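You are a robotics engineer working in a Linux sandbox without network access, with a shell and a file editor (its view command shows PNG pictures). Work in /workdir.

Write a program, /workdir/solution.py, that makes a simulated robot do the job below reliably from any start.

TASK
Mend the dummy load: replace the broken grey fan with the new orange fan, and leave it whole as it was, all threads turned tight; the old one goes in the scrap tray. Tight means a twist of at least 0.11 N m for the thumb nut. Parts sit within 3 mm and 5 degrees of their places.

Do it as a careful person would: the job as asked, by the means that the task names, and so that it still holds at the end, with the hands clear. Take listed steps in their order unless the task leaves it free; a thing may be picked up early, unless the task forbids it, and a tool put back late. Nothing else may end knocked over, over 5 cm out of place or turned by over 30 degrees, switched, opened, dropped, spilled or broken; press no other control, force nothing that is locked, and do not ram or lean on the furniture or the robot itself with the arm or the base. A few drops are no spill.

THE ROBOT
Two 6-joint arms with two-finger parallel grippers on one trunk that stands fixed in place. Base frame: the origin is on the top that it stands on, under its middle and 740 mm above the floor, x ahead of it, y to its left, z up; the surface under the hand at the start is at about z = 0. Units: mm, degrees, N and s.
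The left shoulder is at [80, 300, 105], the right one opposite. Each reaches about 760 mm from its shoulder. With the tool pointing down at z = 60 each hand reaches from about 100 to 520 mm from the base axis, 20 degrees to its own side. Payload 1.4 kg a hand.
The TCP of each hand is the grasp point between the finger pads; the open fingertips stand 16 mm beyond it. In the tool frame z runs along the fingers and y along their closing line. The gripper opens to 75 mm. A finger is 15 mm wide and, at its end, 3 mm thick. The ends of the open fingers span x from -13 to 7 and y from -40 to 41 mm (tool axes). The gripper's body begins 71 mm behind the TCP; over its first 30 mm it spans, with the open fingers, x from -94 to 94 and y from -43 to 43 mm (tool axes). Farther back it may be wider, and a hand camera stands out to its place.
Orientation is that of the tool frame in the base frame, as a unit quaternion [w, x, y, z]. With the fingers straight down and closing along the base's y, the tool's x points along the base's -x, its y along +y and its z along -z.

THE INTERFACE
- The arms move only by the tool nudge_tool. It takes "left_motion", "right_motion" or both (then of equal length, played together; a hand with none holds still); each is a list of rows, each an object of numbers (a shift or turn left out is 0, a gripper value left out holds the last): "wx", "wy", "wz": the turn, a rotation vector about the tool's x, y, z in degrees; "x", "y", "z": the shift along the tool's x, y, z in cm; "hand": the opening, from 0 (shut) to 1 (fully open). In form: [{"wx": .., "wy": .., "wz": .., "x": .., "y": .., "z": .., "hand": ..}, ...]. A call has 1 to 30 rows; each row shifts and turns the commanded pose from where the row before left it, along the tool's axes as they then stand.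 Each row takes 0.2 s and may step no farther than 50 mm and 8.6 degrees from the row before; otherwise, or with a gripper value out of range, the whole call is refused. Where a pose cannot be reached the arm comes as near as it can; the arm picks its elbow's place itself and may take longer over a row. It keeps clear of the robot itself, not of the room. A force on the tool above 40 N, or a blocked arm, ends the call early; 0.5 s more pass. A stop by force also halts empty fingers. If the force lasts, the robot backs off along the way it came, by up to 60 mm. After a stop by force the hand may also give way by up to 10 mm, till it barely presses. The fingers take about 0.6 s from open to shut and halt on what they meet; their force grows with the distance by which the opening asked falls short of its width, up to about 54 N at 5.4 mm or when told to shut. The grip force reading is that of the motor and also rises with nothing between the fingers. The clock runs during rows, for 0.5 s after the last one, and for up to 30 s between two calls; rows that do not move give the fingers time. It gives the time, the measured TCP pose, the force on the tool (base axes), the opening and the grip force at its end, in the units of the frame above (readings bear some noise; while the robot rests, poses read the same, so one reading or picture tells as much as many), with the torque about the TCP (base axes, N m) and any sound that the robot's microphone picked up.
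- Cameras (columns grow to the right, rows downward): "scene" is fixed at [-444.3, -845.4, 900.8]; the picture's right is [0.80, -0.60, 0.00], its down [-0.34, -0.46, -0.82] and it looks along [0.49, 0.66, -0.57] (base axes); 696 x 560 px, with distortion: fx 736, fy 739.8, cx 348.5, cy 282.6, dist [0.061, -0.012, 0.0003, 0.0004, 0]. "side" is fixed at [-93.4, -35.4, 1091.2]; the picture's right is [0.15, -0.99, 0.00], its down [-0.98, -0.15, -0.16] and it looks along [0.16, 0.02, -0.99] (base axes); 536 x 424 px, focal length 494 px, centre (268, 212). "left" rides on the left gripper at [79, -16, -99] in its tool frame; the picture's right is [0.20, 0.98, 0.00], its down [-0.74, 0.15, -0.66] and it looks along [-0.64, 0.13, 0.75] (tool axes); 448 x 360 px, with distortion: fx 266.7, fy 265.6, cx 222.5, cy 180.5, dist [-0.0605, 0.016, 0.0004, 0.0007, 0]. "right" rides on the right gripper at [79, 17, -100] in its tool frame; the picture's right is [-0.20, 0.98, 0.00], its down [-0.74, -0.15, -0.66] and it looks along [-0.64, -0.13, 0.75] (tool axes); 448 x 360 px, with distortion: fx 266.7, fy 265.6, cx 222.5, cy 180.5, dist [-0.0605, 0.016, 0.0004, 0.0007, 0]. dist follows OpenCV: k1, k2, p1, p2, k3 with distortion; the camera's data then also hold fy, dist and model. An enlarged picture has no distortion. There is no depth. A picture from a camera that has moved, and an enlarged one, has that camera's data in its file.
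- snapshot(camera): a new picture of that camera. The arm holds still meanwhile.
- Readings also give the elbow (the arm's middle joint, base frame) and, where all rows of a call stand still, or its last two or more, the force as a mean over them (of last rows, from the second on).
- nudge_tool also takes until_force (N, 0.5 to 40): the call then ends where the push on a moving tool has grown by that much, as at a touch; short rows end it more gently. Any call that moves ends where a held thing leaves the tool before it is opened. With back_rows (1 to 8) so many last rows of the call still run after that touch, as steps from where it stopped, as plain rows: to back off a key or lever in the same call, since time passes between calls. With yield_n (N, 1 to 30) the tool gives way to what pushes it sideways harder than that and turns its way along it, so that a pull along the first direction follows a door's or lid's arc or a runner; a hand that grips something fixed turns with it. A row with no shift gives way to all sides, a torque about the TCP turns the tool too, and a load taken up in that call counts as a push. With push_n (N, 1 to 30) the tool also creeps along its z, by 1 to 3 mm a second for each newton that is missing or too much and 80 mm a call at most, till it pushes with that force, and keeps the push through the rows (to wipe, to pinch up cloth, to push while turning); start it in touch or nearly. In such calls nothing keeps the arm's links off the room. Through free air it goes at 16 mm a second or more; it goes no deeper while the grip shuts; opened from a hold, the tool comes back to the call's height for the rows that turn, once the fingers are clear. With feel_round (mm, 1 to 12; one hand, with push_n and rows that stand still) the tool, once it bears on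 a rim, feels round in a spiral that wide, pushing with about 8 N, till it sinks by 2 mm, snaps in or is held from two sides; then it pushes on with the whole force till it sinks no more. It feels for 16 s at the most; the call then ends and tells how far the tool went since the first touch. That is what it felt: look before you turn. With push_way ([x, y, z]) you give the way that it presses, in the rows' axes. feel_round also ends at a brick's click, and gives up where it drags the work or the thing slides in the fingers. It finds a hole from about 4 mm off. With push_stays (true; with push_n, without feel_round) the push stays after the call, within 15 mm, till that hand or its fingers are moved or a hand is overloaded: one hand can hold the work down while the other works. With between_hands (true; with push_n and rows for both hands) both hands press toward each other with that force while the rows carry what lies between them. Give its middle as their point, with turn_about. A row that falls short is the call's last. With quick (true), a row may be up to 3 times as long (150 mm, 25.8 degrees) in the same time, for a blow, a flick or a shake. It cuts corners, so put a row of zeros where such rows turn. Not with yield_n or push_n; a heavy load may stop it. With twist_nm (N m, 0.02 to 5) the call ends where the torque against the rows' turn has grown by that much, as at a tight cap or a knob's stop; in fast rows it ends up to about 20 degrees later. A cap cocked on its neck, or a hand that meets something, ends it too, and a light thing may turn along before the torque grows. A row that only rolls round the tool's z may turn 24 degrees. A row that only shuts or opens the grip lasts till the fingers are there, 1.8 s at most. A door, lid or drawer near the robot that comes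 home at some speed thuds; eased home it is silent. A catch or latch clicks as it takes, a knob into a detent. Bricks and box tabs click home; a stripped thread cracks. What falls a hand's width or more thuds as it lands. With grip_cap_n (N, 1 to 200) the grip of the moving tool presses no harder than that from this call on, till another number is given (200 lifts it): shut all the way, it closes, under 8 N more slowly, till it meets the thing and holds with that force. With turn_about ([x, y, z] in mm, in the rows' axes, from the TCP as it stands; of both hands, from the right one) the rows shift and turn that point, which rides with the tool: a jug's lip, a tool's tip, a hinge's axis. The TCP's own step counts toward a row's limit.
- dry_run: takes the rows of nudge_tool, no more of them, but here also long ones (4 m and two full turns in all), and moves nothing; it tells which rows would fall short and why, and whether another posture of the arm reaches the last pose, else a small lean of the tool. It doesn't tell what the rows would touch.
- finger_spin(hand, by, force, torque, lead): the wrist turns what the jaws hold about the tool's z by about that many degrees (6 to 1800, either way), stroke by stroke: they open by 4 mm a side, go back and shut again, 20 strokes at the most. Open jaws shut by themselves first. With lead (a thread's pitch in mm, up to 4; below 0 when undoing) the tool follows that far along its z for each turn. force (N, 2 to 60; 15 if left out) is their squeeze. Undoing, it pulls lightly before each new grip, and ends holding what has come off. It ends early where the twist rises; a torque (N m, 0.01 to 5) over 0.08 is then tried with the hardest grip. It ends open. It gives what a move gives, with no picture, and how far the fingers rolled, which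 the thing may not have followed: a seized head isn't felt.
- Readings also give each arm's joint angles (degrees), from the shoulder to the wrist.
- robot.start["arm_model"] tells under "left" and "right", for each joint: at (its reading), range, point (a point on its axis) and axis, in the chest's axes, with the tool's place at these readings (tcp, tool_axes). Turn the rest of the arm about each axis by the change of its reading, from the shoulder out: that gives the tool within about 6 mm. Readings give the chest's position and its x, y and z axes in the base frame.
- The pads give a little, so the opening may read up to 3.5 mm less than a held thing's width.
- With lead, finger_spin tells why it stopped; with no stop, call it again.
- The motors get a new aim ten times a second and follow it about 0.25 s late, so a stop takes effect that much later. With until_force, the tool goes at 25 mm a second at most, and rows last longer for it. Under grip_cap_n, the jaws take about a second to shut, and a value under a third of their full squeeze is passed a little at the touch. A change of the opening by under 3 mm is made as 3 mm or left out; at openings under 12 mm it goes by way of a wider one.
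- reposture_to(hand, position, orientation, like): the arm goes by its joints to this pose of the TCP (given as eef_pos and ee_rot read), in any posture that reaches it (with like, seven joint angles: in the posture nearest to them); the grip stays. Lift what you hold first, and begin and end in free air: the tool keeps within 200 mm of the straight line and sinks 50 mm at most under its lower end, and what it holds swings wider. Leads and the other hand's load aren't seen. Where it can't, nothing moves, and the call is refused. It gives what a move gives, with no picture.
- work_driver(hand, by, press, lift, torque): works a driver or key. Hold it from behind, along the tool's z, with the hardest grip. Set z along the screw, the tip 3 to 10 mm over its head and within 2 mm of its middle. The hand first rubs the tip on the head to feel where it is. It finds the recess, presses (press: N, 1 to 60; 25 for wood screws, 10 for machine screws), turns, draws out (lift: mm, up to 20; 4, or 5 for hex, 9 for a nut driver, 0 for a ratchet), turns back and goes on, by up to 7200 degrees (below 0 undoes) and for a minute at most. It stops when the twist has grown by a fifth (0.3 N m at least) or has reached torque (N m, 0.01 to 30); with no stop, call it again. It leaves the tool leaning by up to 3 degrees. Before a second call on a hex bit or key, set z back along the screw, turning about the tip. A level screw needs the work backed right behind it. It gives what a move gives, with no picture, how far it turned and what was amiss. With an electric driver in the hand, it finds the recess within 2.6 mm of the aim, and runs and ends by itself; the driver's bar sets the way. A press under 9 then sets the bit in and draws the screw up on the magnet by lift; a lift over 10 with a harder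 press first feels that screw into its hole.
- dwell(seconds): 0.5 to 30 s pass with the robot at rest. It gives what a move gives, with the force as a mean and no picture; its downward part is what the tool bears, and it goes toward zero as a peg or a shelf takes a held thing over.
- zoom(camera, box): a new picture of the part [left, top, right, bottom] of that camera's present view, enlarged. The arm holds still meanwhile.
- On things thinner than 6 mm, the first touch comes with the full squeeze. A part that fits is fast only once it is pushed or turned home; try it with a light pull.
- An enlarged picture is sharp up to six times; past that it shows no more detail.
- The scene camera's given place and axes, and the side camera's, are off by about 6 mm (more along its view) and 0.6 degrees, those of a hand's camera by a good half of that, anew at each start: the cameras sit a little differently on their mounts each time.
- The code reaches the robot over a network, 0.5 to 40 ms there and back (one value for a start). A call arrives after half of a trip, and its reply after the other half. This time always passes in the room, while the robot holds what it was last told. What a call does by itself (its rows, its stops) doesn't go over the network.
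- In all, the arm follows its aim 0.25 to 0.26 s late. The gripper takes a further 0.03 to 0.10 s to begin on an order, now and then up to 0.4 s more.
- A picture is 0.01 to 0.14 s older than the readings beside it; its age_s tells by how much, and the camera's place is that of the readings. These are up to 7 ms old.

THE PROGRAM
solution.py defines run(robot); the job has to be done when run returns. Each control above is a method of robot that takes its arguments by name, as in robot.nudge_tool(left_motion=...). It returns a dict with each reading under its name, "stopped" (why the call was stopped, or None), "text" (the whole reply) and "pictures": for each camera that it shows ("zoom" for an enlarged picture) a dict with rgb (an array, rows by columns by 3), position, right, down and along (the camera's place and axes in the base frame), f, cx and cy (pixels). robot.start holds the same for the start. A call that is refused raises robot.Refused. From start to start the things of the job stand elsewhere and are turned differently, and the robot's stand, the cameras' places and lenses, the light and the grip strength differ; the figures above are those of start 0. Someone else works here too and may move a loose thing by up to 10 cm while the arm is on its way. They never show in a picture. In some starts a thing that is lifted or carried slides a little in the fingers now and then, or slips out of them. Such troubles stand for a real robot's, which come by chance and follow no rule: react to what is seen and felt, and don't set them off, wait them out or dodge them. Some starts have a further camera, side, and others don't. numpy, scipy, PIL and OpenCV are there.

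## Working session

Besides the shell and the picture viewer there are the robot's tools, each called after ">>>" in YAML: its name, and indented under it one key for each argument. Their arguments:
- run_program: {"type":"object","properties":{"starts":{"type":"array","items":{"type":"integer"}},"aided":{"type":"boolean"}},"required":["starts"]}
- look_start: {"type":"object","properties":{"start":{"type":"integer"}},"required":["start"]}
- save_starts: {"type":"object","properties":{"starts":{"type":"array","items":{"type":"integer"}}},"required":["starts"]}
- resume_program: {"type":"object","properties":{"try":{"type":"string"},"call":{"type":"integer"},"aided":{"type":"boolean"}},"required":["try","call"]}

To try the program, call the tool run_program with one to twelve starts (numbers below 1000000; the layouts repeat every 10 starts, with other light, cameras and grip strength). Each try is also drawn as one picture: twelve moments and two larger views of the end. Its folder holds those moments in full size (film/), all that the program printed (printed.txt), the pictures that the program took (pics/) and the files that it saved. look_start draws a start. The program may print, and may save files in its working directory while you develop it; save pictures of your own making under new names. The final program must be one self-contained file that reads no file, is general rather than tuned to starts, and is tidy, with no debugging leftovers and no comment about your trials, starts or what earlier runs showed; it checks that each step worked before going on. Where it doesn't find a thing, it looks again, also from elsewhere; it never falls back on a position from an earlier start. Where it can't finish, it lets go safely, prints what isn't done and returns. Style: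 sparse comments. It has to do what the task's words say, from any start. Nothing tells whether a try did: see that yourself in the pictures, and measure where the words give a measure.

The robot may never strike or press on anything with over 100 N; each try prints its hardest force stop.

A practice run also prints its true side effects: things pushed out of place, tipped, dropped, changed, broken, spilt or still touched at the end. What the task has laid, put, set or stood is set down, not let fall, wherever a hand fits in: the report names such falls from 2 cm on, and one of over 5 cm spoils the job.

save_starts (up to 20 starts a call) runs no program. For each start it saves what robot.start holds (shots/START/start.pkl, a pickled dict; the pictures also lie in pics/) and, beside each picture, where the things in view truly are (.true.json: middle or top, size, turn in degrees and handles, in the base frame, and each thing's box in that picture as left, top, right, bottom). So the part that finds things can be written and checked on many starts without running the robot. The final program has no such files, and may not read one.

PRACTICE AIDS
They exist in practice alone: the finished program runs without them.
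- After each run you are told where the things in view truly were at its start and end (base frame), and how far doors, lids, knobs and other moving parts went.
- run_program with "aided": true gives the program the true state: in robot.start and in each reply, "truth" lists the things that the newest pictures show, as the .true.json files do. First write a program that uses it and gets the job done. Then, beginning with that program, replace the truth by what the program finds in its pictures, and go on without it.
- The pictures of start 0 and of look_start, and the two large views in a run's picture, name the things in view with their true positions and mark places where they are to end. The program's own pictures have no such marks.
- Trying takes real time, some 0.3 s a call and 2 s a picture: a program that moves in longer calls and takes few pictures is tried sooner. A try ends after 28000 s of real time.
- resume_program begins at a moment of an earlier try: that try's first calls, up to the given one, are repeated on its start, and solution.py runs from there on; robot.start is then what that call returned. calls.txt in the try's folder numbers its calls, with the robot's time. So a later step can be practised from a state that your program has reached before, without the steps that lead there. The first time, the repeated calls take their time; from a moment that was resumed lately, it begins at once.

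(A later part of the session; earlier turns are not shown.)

>>> run_program:
  starts: [1,3,4,6,8,9]
  aided: true

```text
start 1: the program ran to its end; ended at 339 s after 219 calls; force stops 0; side effects: none; picture: runs/024_start1/film.png
truly, at the start (base frame, mm): dummy load middle [171.0, 69.0, 41.0], turned -62.0 degrees; new orange fan middle [101.0, -149.0, 13.0], turned -140.0 degrees; white fan guard middle [171.0, 69.0, 81.0], turned -62.0 degrees; thumb nut middle [137.0, 79.0, 88.0], turned -62.0 degrees; thumb nut middle [205.0, 58.0, 88.0], turned -62.0 degrees; broken grey fan middle [168.0, 67.0, 61.0], turned -62.0 degrees; scrap tray top [236.0, 324.0, 4.0], turned -78.0 degrees; scrap tray middle [236.0, 324.0, 14.0], turned -78.0 degrees; fan leaflet middle [449.0, 195.0, 133.0], turned -94.0 degrees
truly, at the end (base frame, mm): dummy load middle [171.0, 69.0, 41.0], turned -63.0 degrees; new orange fan middle [101.0, -149.0, 13.0], turned -140.0 degrees; white fan guard middle [171.0, 69.0, 81.0], turned -63.0 degrees; thumb nut middle [138.0, 79.0, 88.0], turned -63.0 degrees; thumb nut middle [253.0, 161.0, 12.0], turned 23.0 degrees; broken grey fan middle [168.0, 67.0, 61.0], turned -63.0 degrees; scrap tray top [236.0, 324.0, 4.0], turned -78.0 degrees; scrap tray middle [236.0, 324.0, 14.0], turned -78.0 degrees; fan leaflet middle [449.0, 195.0, 133.0], turned -94.0 degrees
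   #92 nudge_tool {} w=34.2 thud

#93 DROP thumb nut at [244. 156. 111.] #93 TROUBLE Lost('the thumb nut is not where it was')
#97 found k0 [223. 147.  18.] tilt 0 truth [([138.0, 79.0, 88.0], 0), ([222.0, 145.0, 12.0], 0)] #108 OK t=168    #110 nudge_tool {} w=34.2 thud

#111 DROP thumb nut at [242. 130. 113.] #111 TROUBLE Lost('the thumb nut is not where it was')
#120 found k0 [233. 118.  18.] tilt 0 truth [([138.0, 79.0, 88.0], 0), ([231.0, 118.0, 12.0], 0)] #131 OK t=204    #133 nudge_tool {} w=34.5 thud

#134 DROP thumb nut at [252. 147. 111.] #134 TROUBLE Lost('the thumb nut is not where it was')
#147 found k0 [244. 133.  18.] tilt 0 truth [([138.0, 79.0, 88.0], 0), ([240.0, 132.0, 12.0], 0)] #161 OK t=256    #163 nudge_tool {} w=34.2 thud

#164 DROP thumb nut at [249. 139. 111.] #164 TROUBLE Lost('the thumb nut is not where it was')
#168 found k0 [239. 125.  18.] tilt 0 truth [([138.0, 79.0, 88.0], 0), ([236.0, 124.0, 12.0], 0)] #184 OK t=288    #186 nudge_tool {} w=34.5 thud

#187 DROP thumb nut at [247. 139. 113.] #187 TROUBLE Lost('the thumb nut is not where it was')
#191 found k0 [240. 127.  18.] tilt 0 truth [([138.0, 79.0, 88.0], 0), ([236.0, 126.0, 12.0], 0)] #206 OK t=317 wall 765

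start 3: the program ran to its end; ended at 406 s after 356 calls; force stops 0; side effects: none; picture: runs/024_start3/film.png
truly, at the start (base frame, mm): dummy load middle [342.0, 303.0, 41.0], turned -79.0 degrees; new orange fan middle [135.0, 28.0, 13.0], turned 62.0 degrees; white fan guard middle [342.0, 303.0, 81.0], turned -79.0 degrees; thumb nut middle [313.0, 322.0, 88.0], turned -79.0 degrees; thumb nut middle [372.0, 283.0, 88.0], turned -79.0 degrees; broken grey fan middle [339.0, 302.0, 61.0], turned -79.0 degrees; scrap tray top [436.0, 555.0, 4.0], turned -111.0 degrees; fan leaflet middle [534.0, 117.0, 133.0], turned -124.0 degrees; scrap tray middle [436.0, 555.0, 14.0], turned -111.0 degrees
truly, at the end (base frame, mm): dummy load middle [342.0, 303.0, 41.0], turned -79.0 degrees; new orange fan middle [135.0, 28.0, 13.0], turned 62.0 degrees; white fan guard middle [342.0, 303.0, 81.0], turned -79.0 degrees; thumb nut middle [313.0, 322.0, 88.0], turned -79.0 degrees; thumb nut middle [233.0, 186.0, 12.0], turned -45.0 degrees; broken grey fan middle [339.0, 302.0, 61.0], turned -79.0 degrees; scrap tray top [436.0, 555.0, 4.0], turned -111.0 degrees; scrap tray middle [436.0, 555.0, 14.0], turned -111.0 degrees; fan leaflet middle [534.0, 117.0, 133.0], turned -124.0 degrees
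   #95 nudge_tool {} w=34.2 thud

#96 DROP thumb nut at [217. 180. 108.] #96 TROUBLE Lost('the thumb nut is not where it was')
#100 found k0 [237. 183.  18.] tilt 0 truth [([313.0, 322.0, 88.0], 0), ([255.0, 187.0, 12.0], 0)] #112 OK t=163 
#115 DROP thumb nut at [220. 179.  69.] #115 TROUBLE Lost('the thumb nut is not where it was')
#124 found k2 [239. 178.  10.] tilt 90 truth [([313.0, 322.0, 88.0], 0), ([249.0, 182.0, 10.0], 90)] #132 TROUBLE Lost('the thumb nut is not where it was')
#142 found k2 [236. 179.  10.] tilt 90 truth [([313.0, 322.0, 88.0], 0), ([249.0, 182.0, 10.0], 90)] #150 TROUBLE Lost('the thumb nut is not where it was')
#166 found k2 [236. 179.  10.] tilt 90 truth [([313.0, 322.0, 88.0], 0), ([249.0, 182.0, 10.0], 90)] #230 OK t=285    #232 nudge_tool {} w=34.2 thud

#233 DROP thumb nut at [218. 180.  69.] #233 TROUBLE Lost('the thumb nut is not where it was')
#246 found k0 [213. 182.  18.] tilt 0 truth [([313.0, 322.0, 88.0], 0), ([230.0, 186.0, 12.0], 0)] #267 OK t=320    #269 nudge_tool {} w=34.2 thud

#270 DROP thumb nut at [217. 183.  84.] #270 TROUBLE Lost('the thumb nut is not where it was')
#279 found k0 [218. 183.  18.] tilt 0 truth [([313.0, 322.0, 88.0], 0), ([235.0, 187.0, 12.0], 0)] #297 OK t=351    #299 nudge_tool {} w=34.2 thud

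#300 DROP thumb nut at [217. 181.  97.] #300 TROUBLE Lost('the thumb nut is not where it was')
#307 found k0 [238. 189.  18.] tilt 0 truth [([313.0, 322.0, 88.0], 0), ([254.0, 194.0, 12.0], 0)] #330 OK t=382 wall 877

start 4: the program ran to its end; ended at 584 s after 532 calls; force stops 1, the hardest at 40 N; side effects: none; picture: runs/024_start4/film.png
truly, at the start (base frame, mm): dummy load middle [332.0, 331.0, 41.0], turned -169.0 degrees; new orange fan middle [140.0, 47.0, 13.0], turned 89.0 degrees; white fan guard middle [332.0, 331.0, 81.0], turned -169.0 degrees; thumb nut middle [352.0, 361.0, 88.0], turned -169.0 degrees; thumb nut middle [313.0, 302.0, 88.0], turned -169.0 degrees; broken grey fan middle [332.0, 335.0, 61.0], turned -169.0 degrees; scrap tray top [446.0, 518.0, 4.0], turned -133.0 degrees; fan leaflet middle [479.0, 134.0, 133.0], turned -140.0 degrees; scrap tray middle [446.0, 518.0, 14.0], turned -133.0 degrees
truly, at the end (base frame, mm): dummy load middle [352.0, 271.0, 41.0], turned 155.0 degrees; new orange fan middle [140.0, 47.0, 13.0], turned 89.0 degrees; white fan guard middle [352.0, 271.0, 81.0], turned 155.0 degrees; thumb nut middle [385.0, 283.0, 88.0], turned 155.0 degrees; thumb nut middle [279.0, 458.0, 12.0], turned 124.0 degrees; broken grey fan middle [353.0, 274.0, 61.0], turned 155.0 degrees; scrap tray top [446.0, 518.0, 4.0], turned -133.0 degrees; fan leaflet middle [491.0, 111.0, 133.0], turned -136.0 degrees; scrap tray middle [446.0, 518.0, 14.0], turned -133.0 degrees
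   #64 nudge_tool {} w=34.2 thud

#65 DROP thumb nut at [278. 459.  72.] #65 TROUBLE Lost('the thumb nut is not where it was')
#72 found k0 [280. 463.  18.] tilt 0 truth [([352.0, 361.0, 88.0], 0), ([281.0, 463.0, 12.0], 0)] #82 OK t=143    #84 nudge_tool {} w=34.0 thud

#85 DROP thumb nut at [278. 457.  83.] #85 TROUBLE Lost('the thumb nut is not where it was')
#92 found k2 [333. 480.  10.] tilt 90 truth [([352.0, 361.0, 88.0], 0), ([337.0, 483.0, 10.0], 90)] #138 TROUBLE Trouble('the fingers do not get round the thumb nut')
#210 TROUBLE Trouble('the fingers do not get round the thumb nut')
#255 TROUBLE Trouble('the fingers do not get round the thumb nut')
   #277 nudge_tool {} w=34.8 stopped in row 4 (left hand): the force on the tool passed its limit at 40 N (the readings are from after the 
#277 TROUBLE Trouble('the arm met something on its way')
#314 TROUBLE Trouble('the fingers do not get round the thumb nut')
#437 OK t=475    #439 nudge_tool {} w=33.6 thud

#440 DROP thumb nut at [278. 457.  66.] #440 TROUBLE Lost('the thumb nut is not where it was')
#449 found k0 [276. 463.  18.] tilt 0 truth [([385.0, 283.0, 88.0], 0), ([277.0, 461.0, 12.0], 0)] #464 OK t=506 
#467 DROP thumb nut at [278. 462.  65.] #467 TROUBLE Lost('the thumb nut is not where it was')
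#476 found k0 [273. 458.  18.] tilt 0 truth [([385.0, 283.0, 88.0], 0), ([273.0, 456.0, 12.0], 0)] #493 OK t=537    #495 nudge_tool {} w=34.4 thud

#496 DROP thumb nut at [280. 461.  68.] #496 TROUBLE Lost('the thumb nut is not where it was')
#503 found k0 [282. 462.  18.] tilt 0 truth [([385.0, 283.0, 88.0], 0), ([282.0, 460.0, 12.0], 0)] #520 OK t=568 wall 1193

start 6: the program ran to its end; ended at 214 s after 164 calls; force stops 0; side effects: none; picture: runs/024_start6/film.png
truly, at the start (base frame, mm): dummy load middle [170.0, -21.0, 41.0], turned -119.0 degrees; new orange fan middle [243.0, -321.0, 13.0], turned 28.0 degrees; white fan guard middle [170.0, -21.0, 81.0], turned -119.0 degrees; thumb nut middle [160.0, 13.0, 88.0], turned -119.0 degrees; thumb nut middle [179.0, -55.0, 88.0], turned -119.0 degrees; broken grey fan middle [167.0, -20.0, 61.0], turned -119.0 degrees; scrap tray top [256.0, 260.0, 4.0], turned -82.0 degrees; scrap tray middle [256.0, 260.0, 14.0], turned -82.0 degrees; fan leaflet middle [454.0, -116.0, 133.0], turned -92.0 degrees
truly, at the end (base frame, mm): dummy load middle [170.0, -21.0, 41.0], turned -119.0 degrees; new orange fan middle [243.0, -321.0, 13.0], turned 28.0 degrees; white fan guard middle [170.0, -21.0, 81.0], turned -119.0 degrees; thumb nut middle [160.0, 13.0, 88.0], turned -119.0 degrees; thumb nut middle [224.0, -73.0, 12.0], turned 66.0 degrees; broken grey fan middle [167.0, -20.0, 61.0], turned -119.0 degrees; scrap tray top [256.0, 260.0, 4.0], turned -82.0 degrees; scrap tray middle [256.0, 260.0, 14.0], turned -82.0 degrees; fan leaflet middle [454.0, -116.0, 133.0], turned -92.0 degrees
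   #134 nudge_tool {} w=34.2 thud

#135 DROP thumb nut at [243. -95. 110.] #135 TROUBLE Lost('the thumb nut is not where it was')
#161 found k1 [224. -66.  11.] tilt 76 truth [([160.0, 13.0, 88.0], 0), ([224.0, -73.0, 12.0], 57)] #161 TROUBLE Trouble('no hand can bring the thumb nut to its place')
#161 TROUBLE Trouble('no hand can bring the thumb nut to its place')
#161 TROUBLE Trouble('no hand can bring the thumb nut to its place')
#161 TROUBLE Trouble('no hand can bring the thumb nut to its place')
#161 TROUBLE Trouble('no hand can bring the thumb nut to its place')
#161 TROUBLE Trouble('no hand can bring the thumb nut to its place')
GAVE UP Trouble('no hand can bring the thumb nut to its place') dum[170,-21,41]y-119t0 ora[243,-321,13]y28t0 fan[170,-21,81]y-119t0 thu[160,13,88]y-119t0 thu[224,-73,12]y66t57 gre[167,-20,61]y-119t0 scr[256,260,14]y-82t0
[end #161 t=181] wall 491

start 8: the program ran to its end; ended at 428 s after 460 calls; force stops 0; side effects: none; picture: runs/024_start8/film.png
truly, at the start (base frame, mm): dummy load middle [184.0, -133.0, 41.0], turned -45.0 degrees; new orange fan middle [261.0, 52.0, 13.0], turned 66.0 degrees; white fan guard middle [184.0, -133.0, 81.0], turned -45.0 degrees; thumb nut middle [149.0, -133.0, 88.0], turned -45.0 degrees; thumb nut middle [219.0, -133.0, 88.0], turned -45.0 degrees; broken grey fan middle [182.0, -136.0, 61.0], turned -45.0 degrees; scrap tray top [172.0, 184.0, 4.0], turned -89.0 degrees; scrap tray middle [172.0, 184.0, 14.0], turned -89.0 degrees; fan leaflet middle [452.0, -41.0, 133.0], turned -98.0 degrees
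truly, at the end (base frame, mm): dummy load middle [184.0, -133.0, 41.0], turned -45.0 degrees; new orange fan middle [261.0, 52.0, 13.0], turned 66.0 degrees; white fan guard middle [184.0, -133.0, 81.0], turned -45.0 degrees; thumb nut middle [149.0, -133.0, 88.0], turned -45.0 degrees; thumb nut middle [283.0, -81.0, 12.0], turned -50.0 degrees; broken grey fan middle [182.0, -136.0, 61.0], turned -45.0 degrees; scrap tray top [172.0, 184.0, 4.0], turned -89.0 degrees; scrap tray middle [172.0, 184.0, 14.0], turned -89.0 degrees; fan leaflet middle [452.0, -41.0, 133.0], turned -98.0 degrees

#117 DROP thumb nut at [280. -77.  74.] #117 TROUBLE Lost('the thumb nut is not where it was')
#138 found k0 [282. -77.  18.] tilt 0 truth [([149.0, -133.0, 88.0], 0), ([286.0, -78.0, 12.0], 0)] #178 OK t=200    #180 nudge_tool {} w=34.5 thud

#181 DROP thumb nut at [279. -79.  72.] #181 TROUBLE Lost('the thumb nut is not where it was')
#202 found k0 [280. -79.  18.] tilt 0 truth [([149.0, -133.0, 88.0], 0), ([284.0, -80.0, 12.0], 0)] #240 OK t=250    #242 nudge_tool {} w=34.2 thud

#243 DROP thumb nut at [279. -78.  71.] #243 TROUBLE Lost('the thumb nut is not where it was')
#264 found k0 [280. -81.  18.] tilt 0 truth [([149.0, -133.0, 88.0], 0), ([284.0, -81.0, 12.0], 0)] #302 OK t=298    #304 nudge_tool {} w=34.2 thud

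#305 DROP thumb nut at [278. -80.  72.] #305 TROUBLE Lost('the thumb nut is not where it was')
#326 found k0 [281. -79.  18.] tilt 0 truth [([149.0, -133.0, 88.0], 0), ([284.0, -79.0, 12.0], 0)] #364 OK t=347    #366 nudge_tool {} w=34.2 thud

#367 DROP thumb nut at [280. -78.  71.] #367 TROUBLE Lost('the thumb nut is not where it was')
#388 found k0 [275. -86.  18.] tilt 0 truth [([149.0, -133.0, 88.0], 0), ([278.0, -86.0, 12.0], 0)] #426 OK t=396 wall 855

start 9: the program crashed; ended at 519 s after 467 calls; force stops 0; side effects: guard nut is still touched; picture: runs/024_start9/film.png
truly, at the start (base frame, mm): dummy load middle [167.0, 124.0, 41.0], turned -68.0 degrees; new orange fan middle [186.0, -73.0, 13.0], turned 153.0 degrees; white fan guard middle [167.0, 124.0, 81.0], turned -68.0 degrees; thumb nut middle [135.0, 139.0, 88.0], turned -68.0 degrees; thumb nut middle [200.0, 110.0, 88.0], turned -68.0 degrees; broken grey fan middle [164.0, 123.0, 61.0], turned -68.0 degrees; scrap tray top [219.0, 392.0, 4.0], turned -90.0 degrees; scrap tray middle [219.0, 392.0, 14.0], turned -90.0 degrees; fan leaflet middle [463.0, 52.0, 133.0], turned -75.0 degrees
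truly, at the end (base frame, mm): dummy load middle [167.0, 125.0, 41.0], turned -68.0 degrees; new orange fan middle [186.0, -73.0, 13.0], turned 153.0 degrees; white fan guard middle [167.0, 124.0, 81.0], turned -68.0 degrees; thumb nut middle [135.0, 139.0, 88.0], turned -68.0 degrees; thumb nut middle [289.0, 53.0, 130.0], turned 150.0 degrees; broken grey fan middle [164.0, 123.0, 61.0], turned -68.0 degrees; scrap tray top [219.0, 392.0, 4.0], turned -90.0 degrees; fan leaflet middle [463.0, 52.0, 133.0], turned -75.0 degrees; scrap tray middle [219.0, 392.0, 14.0], turned -90.0 degrees
 [246. 163.  18.] tilt 0 truth [([135.0, 139.0, 88.0], 0), ([257.0, 163.0, 12.0], 0)] #251 OK t=299    #253 nudge_tool {} w=34.2 thud

#254 DROP thumb nut at [257. 181.  69.] #254 TROUBLE Lost('the thumb nut is not where it was')
#263 found k2 [279. 159.  10.] tilt 90 truth [([135.0, 139.0, 88.0], 0), ([286.0, 163.0, 10.0], 90)] #331 TROUBLE Trouble('the fingers do not get round the thumb nut')
#395 OK t=443 
#398 DROP thumb nut at [262. 181.  67.] #398 TROUBLE Lost('the thumb nut is not where it was')
#407 found k3 [283. 144.   6.] tilt 180 truth [([135.0, 139.0, 88.0], 0), ([294.0, 144.0, 12.0], 180)] #464 TROUBLE Trouble('the thumb nut cannot be put there as it is held')
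#465 TROUBLE Trouble('there is no room to put the thumb nut down')
#466 TROUBLE Trouble('there is no room to put the thumb nut down')
#467 TROUBLE Trouble('there is no room to put the thumb nut down')
#467 TROUBLE Trouble('there is no room to put the thumb nut down')
#467 TROUBLE Trouble('there is no room to put the thumb nut down')
GAVE UP Trouble('there is no room to put the thumb nut down') dum[167,125,41]y-68t0 ora[186,-73,13]y153t0 fan[167,124,81]y-68t0 thu[135,139,88]y-68t0 thu[289,53,130]y150t82 gre[164,123,61]y-68t0 scr[219,392,14]y-90t0
[end #467 t=519] #467 TROUBLE Trouble('there is no room to put the thumb nut down')
#467 TROUBLE Trouble('there is no room to put the thumb nut down')
#467 TROUBLE Trouble('there is no room to put the thumb nut down')
#467 TROUBLE Trouble('there is no room to put the thumb nut down')
#467 TROUBLE Trouble('there is no room to put the thumb nut down')
#467 TROUBLE Trouble('there is no room to put the thumb nut down')
#467 TROUBLE Trouble('there is no room to put the thumb nut down')
Traceback (most recent call last):
  File "solution.py", line 2078, in run
    for arm in j.arms: j.insist(j.withdraw,arm)
                       ~~~~~~~~^^^^^^^^^^^^^^^^
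  File "solution.py", line 1938, in insist
    return step(*things)
  File "solution.py", line 1948, in withdraw
    self.set_down(arm, self.parking(arm.held, arm))
                       ~~~~~~~~~~~~^^^^^^^^^^^^^^^
  File "solution.py", line 1526, in parking
    raise Trouble(f"there is no room to put the {thing.name} down")
<run_path>.Trouble: there is no room to put the thumb nut down
```

```bash
cd /workdir; ls; ls dev; wc -l dev/p*.py; cat dev/build; cat dev/x7.py; cat dev/x8.py
```

```text
__pycache__
dev
pics
runs
shots
solution.py
start0
v
asm.py
ba.py
base0.py
bound.npy
bound2.npy
build
dry.pkl
ed.py
harness.py
kin.py
log
mk
p0_head.py
p1_vision.py
p2_models.py
p3_chain.py
p4_arm.py
p5_world.py
p6_room.py
p7_find.py
p8_job.py
plan.py
plan_tip.py
resF.pkl
resL.pkl
resL2.pkl
t.py
t1.py
t2.py
tri.py
util.py
x1.py
x2.py
x3.py
x4.py
x5.py
x6.py
x7.py
x8.py
x9.py
  103 dev/p0_head.py
  292 dev/p1_vision.py
  113 dev/p2_models.py
   64 dev/p3_chain.py
  231 dev/p4_arm.py
   86 dev/p5_world.py
  224 dev/p6_room.py
  118 dev/p7_find.py
  741 dev/p8_job.py
   89 dev/plan.py
   23 dev/plan_tip.py
 2084 total
#!/bin/bash
cd /workdir; cat dev/p[0-9]_*.py dev/harness.py "$1" > solution.py; python3 -m py_compile solution.py
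def run(robot,resume=None,first=0):
    W=time.time(); robot=begin(robot)
    j=restore(resume) if resume else Job(robot)
    if first:
        steps=Job.steps; Job.steps=lambda s:steps(s)[first:]
    j.do(); print(f'wall {time.time()-W:.0f} cpu {time.process_time():.0f}')
# deliberate drops, to practise the recovery
DROP=[None]; RNG=[None]
_nudge=Arm.nudge
def nudge(self,rows,**o):
    if DROP[0] is not None and self.held and len(rows)>=6 and sys._getframe(3).f_code.co_name=='travel':
        k=int(np.clip(len(rows)*DROP[0],1,len(rows)-2)); DROP[0]=None
        rows=rows[:k+3]; rows[k]['hand']=min(1,(self.held.width+14)/75)
        _nudge(self,rows,**o); self.aim=None; t=self.release(); self.note(self.robot.dwell(seconds=1))
        print(f'\n#{PROXY.n} DROP {t.name} at {t.X[:3,3].round()}',end=' '); raise Lost(t)
    return _nudge(self,rows,**o)
Arm.nudge=nudge
_seek=Job.seek
def seek(s,thing,pics=None):
    _seek(s,thing,pics)
    if pics is None:
        key={'thumb nut':'thumb nut','guard':'white fan guard','grey fan':'broken grey fan','orange fan':'new orange fan'}.get(thing.name)
        print(f'#{PROXY.n} found k{thing.fallen} {apply(thing.X,thing.model.centre).round()} tilt {tilt_of(thing.X):.0f} truth',[(t['centre'],t['tilt']) for t in PROXY.truth if t['name']==key and 'centre' in t],end=' ')
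Job.seek=seek
def cycle(j,thing):
    r=j.room
    places=thing.home@(turns(0,0,THREAD) if thing in r.nuts else np.eye(4)[None])
    arm=j.bring(thing,lambda:r.load.X@places)
    return arm,places
def run(robot):
    W=time.time(); robot=begin(robot); j=Job(robot); r=j.room
    rng=np.random.default_rng(int(robot.start['left_wrist_force'][0]*10+robot.start['left_eef_pos'][0]*10+1000))
    j.insist(j.survey); nut=r.nuts[0]
    j.insist(j.unscrew,nut)
    for n in range(5):
        DROP[0]=rng.uniform(.45,.85)
        def away():
            if DROP[0] is None: return
            arm=j.holder(nut); j.lift(arm,125-arm.tool[2,3]); 
            j.travel(arm,raised(j.best_goal(arm,j.parking(nut,arm))@inv(nut.in_hand),70))
        def both():
            away(); arm,places=cycle(j,nut); j.travel(arm,j.holding(arm,places[j.room.merit(arm,r.load.X@places@inv(nut.in_hand),nut,12).argmax()],25))
        try: j.insist(both); print(f'#{PROXY.n} OK t={PROXY.t:.0f}',end=' ')
        except Exception as e: print('GAVE UP',repr(e),brief()); checkpoint(j,'end'); break
    for arm in j.arms: j.insist(j.withdraw,arm)
    print(f'wall {time.time()-W:.0f}')
```

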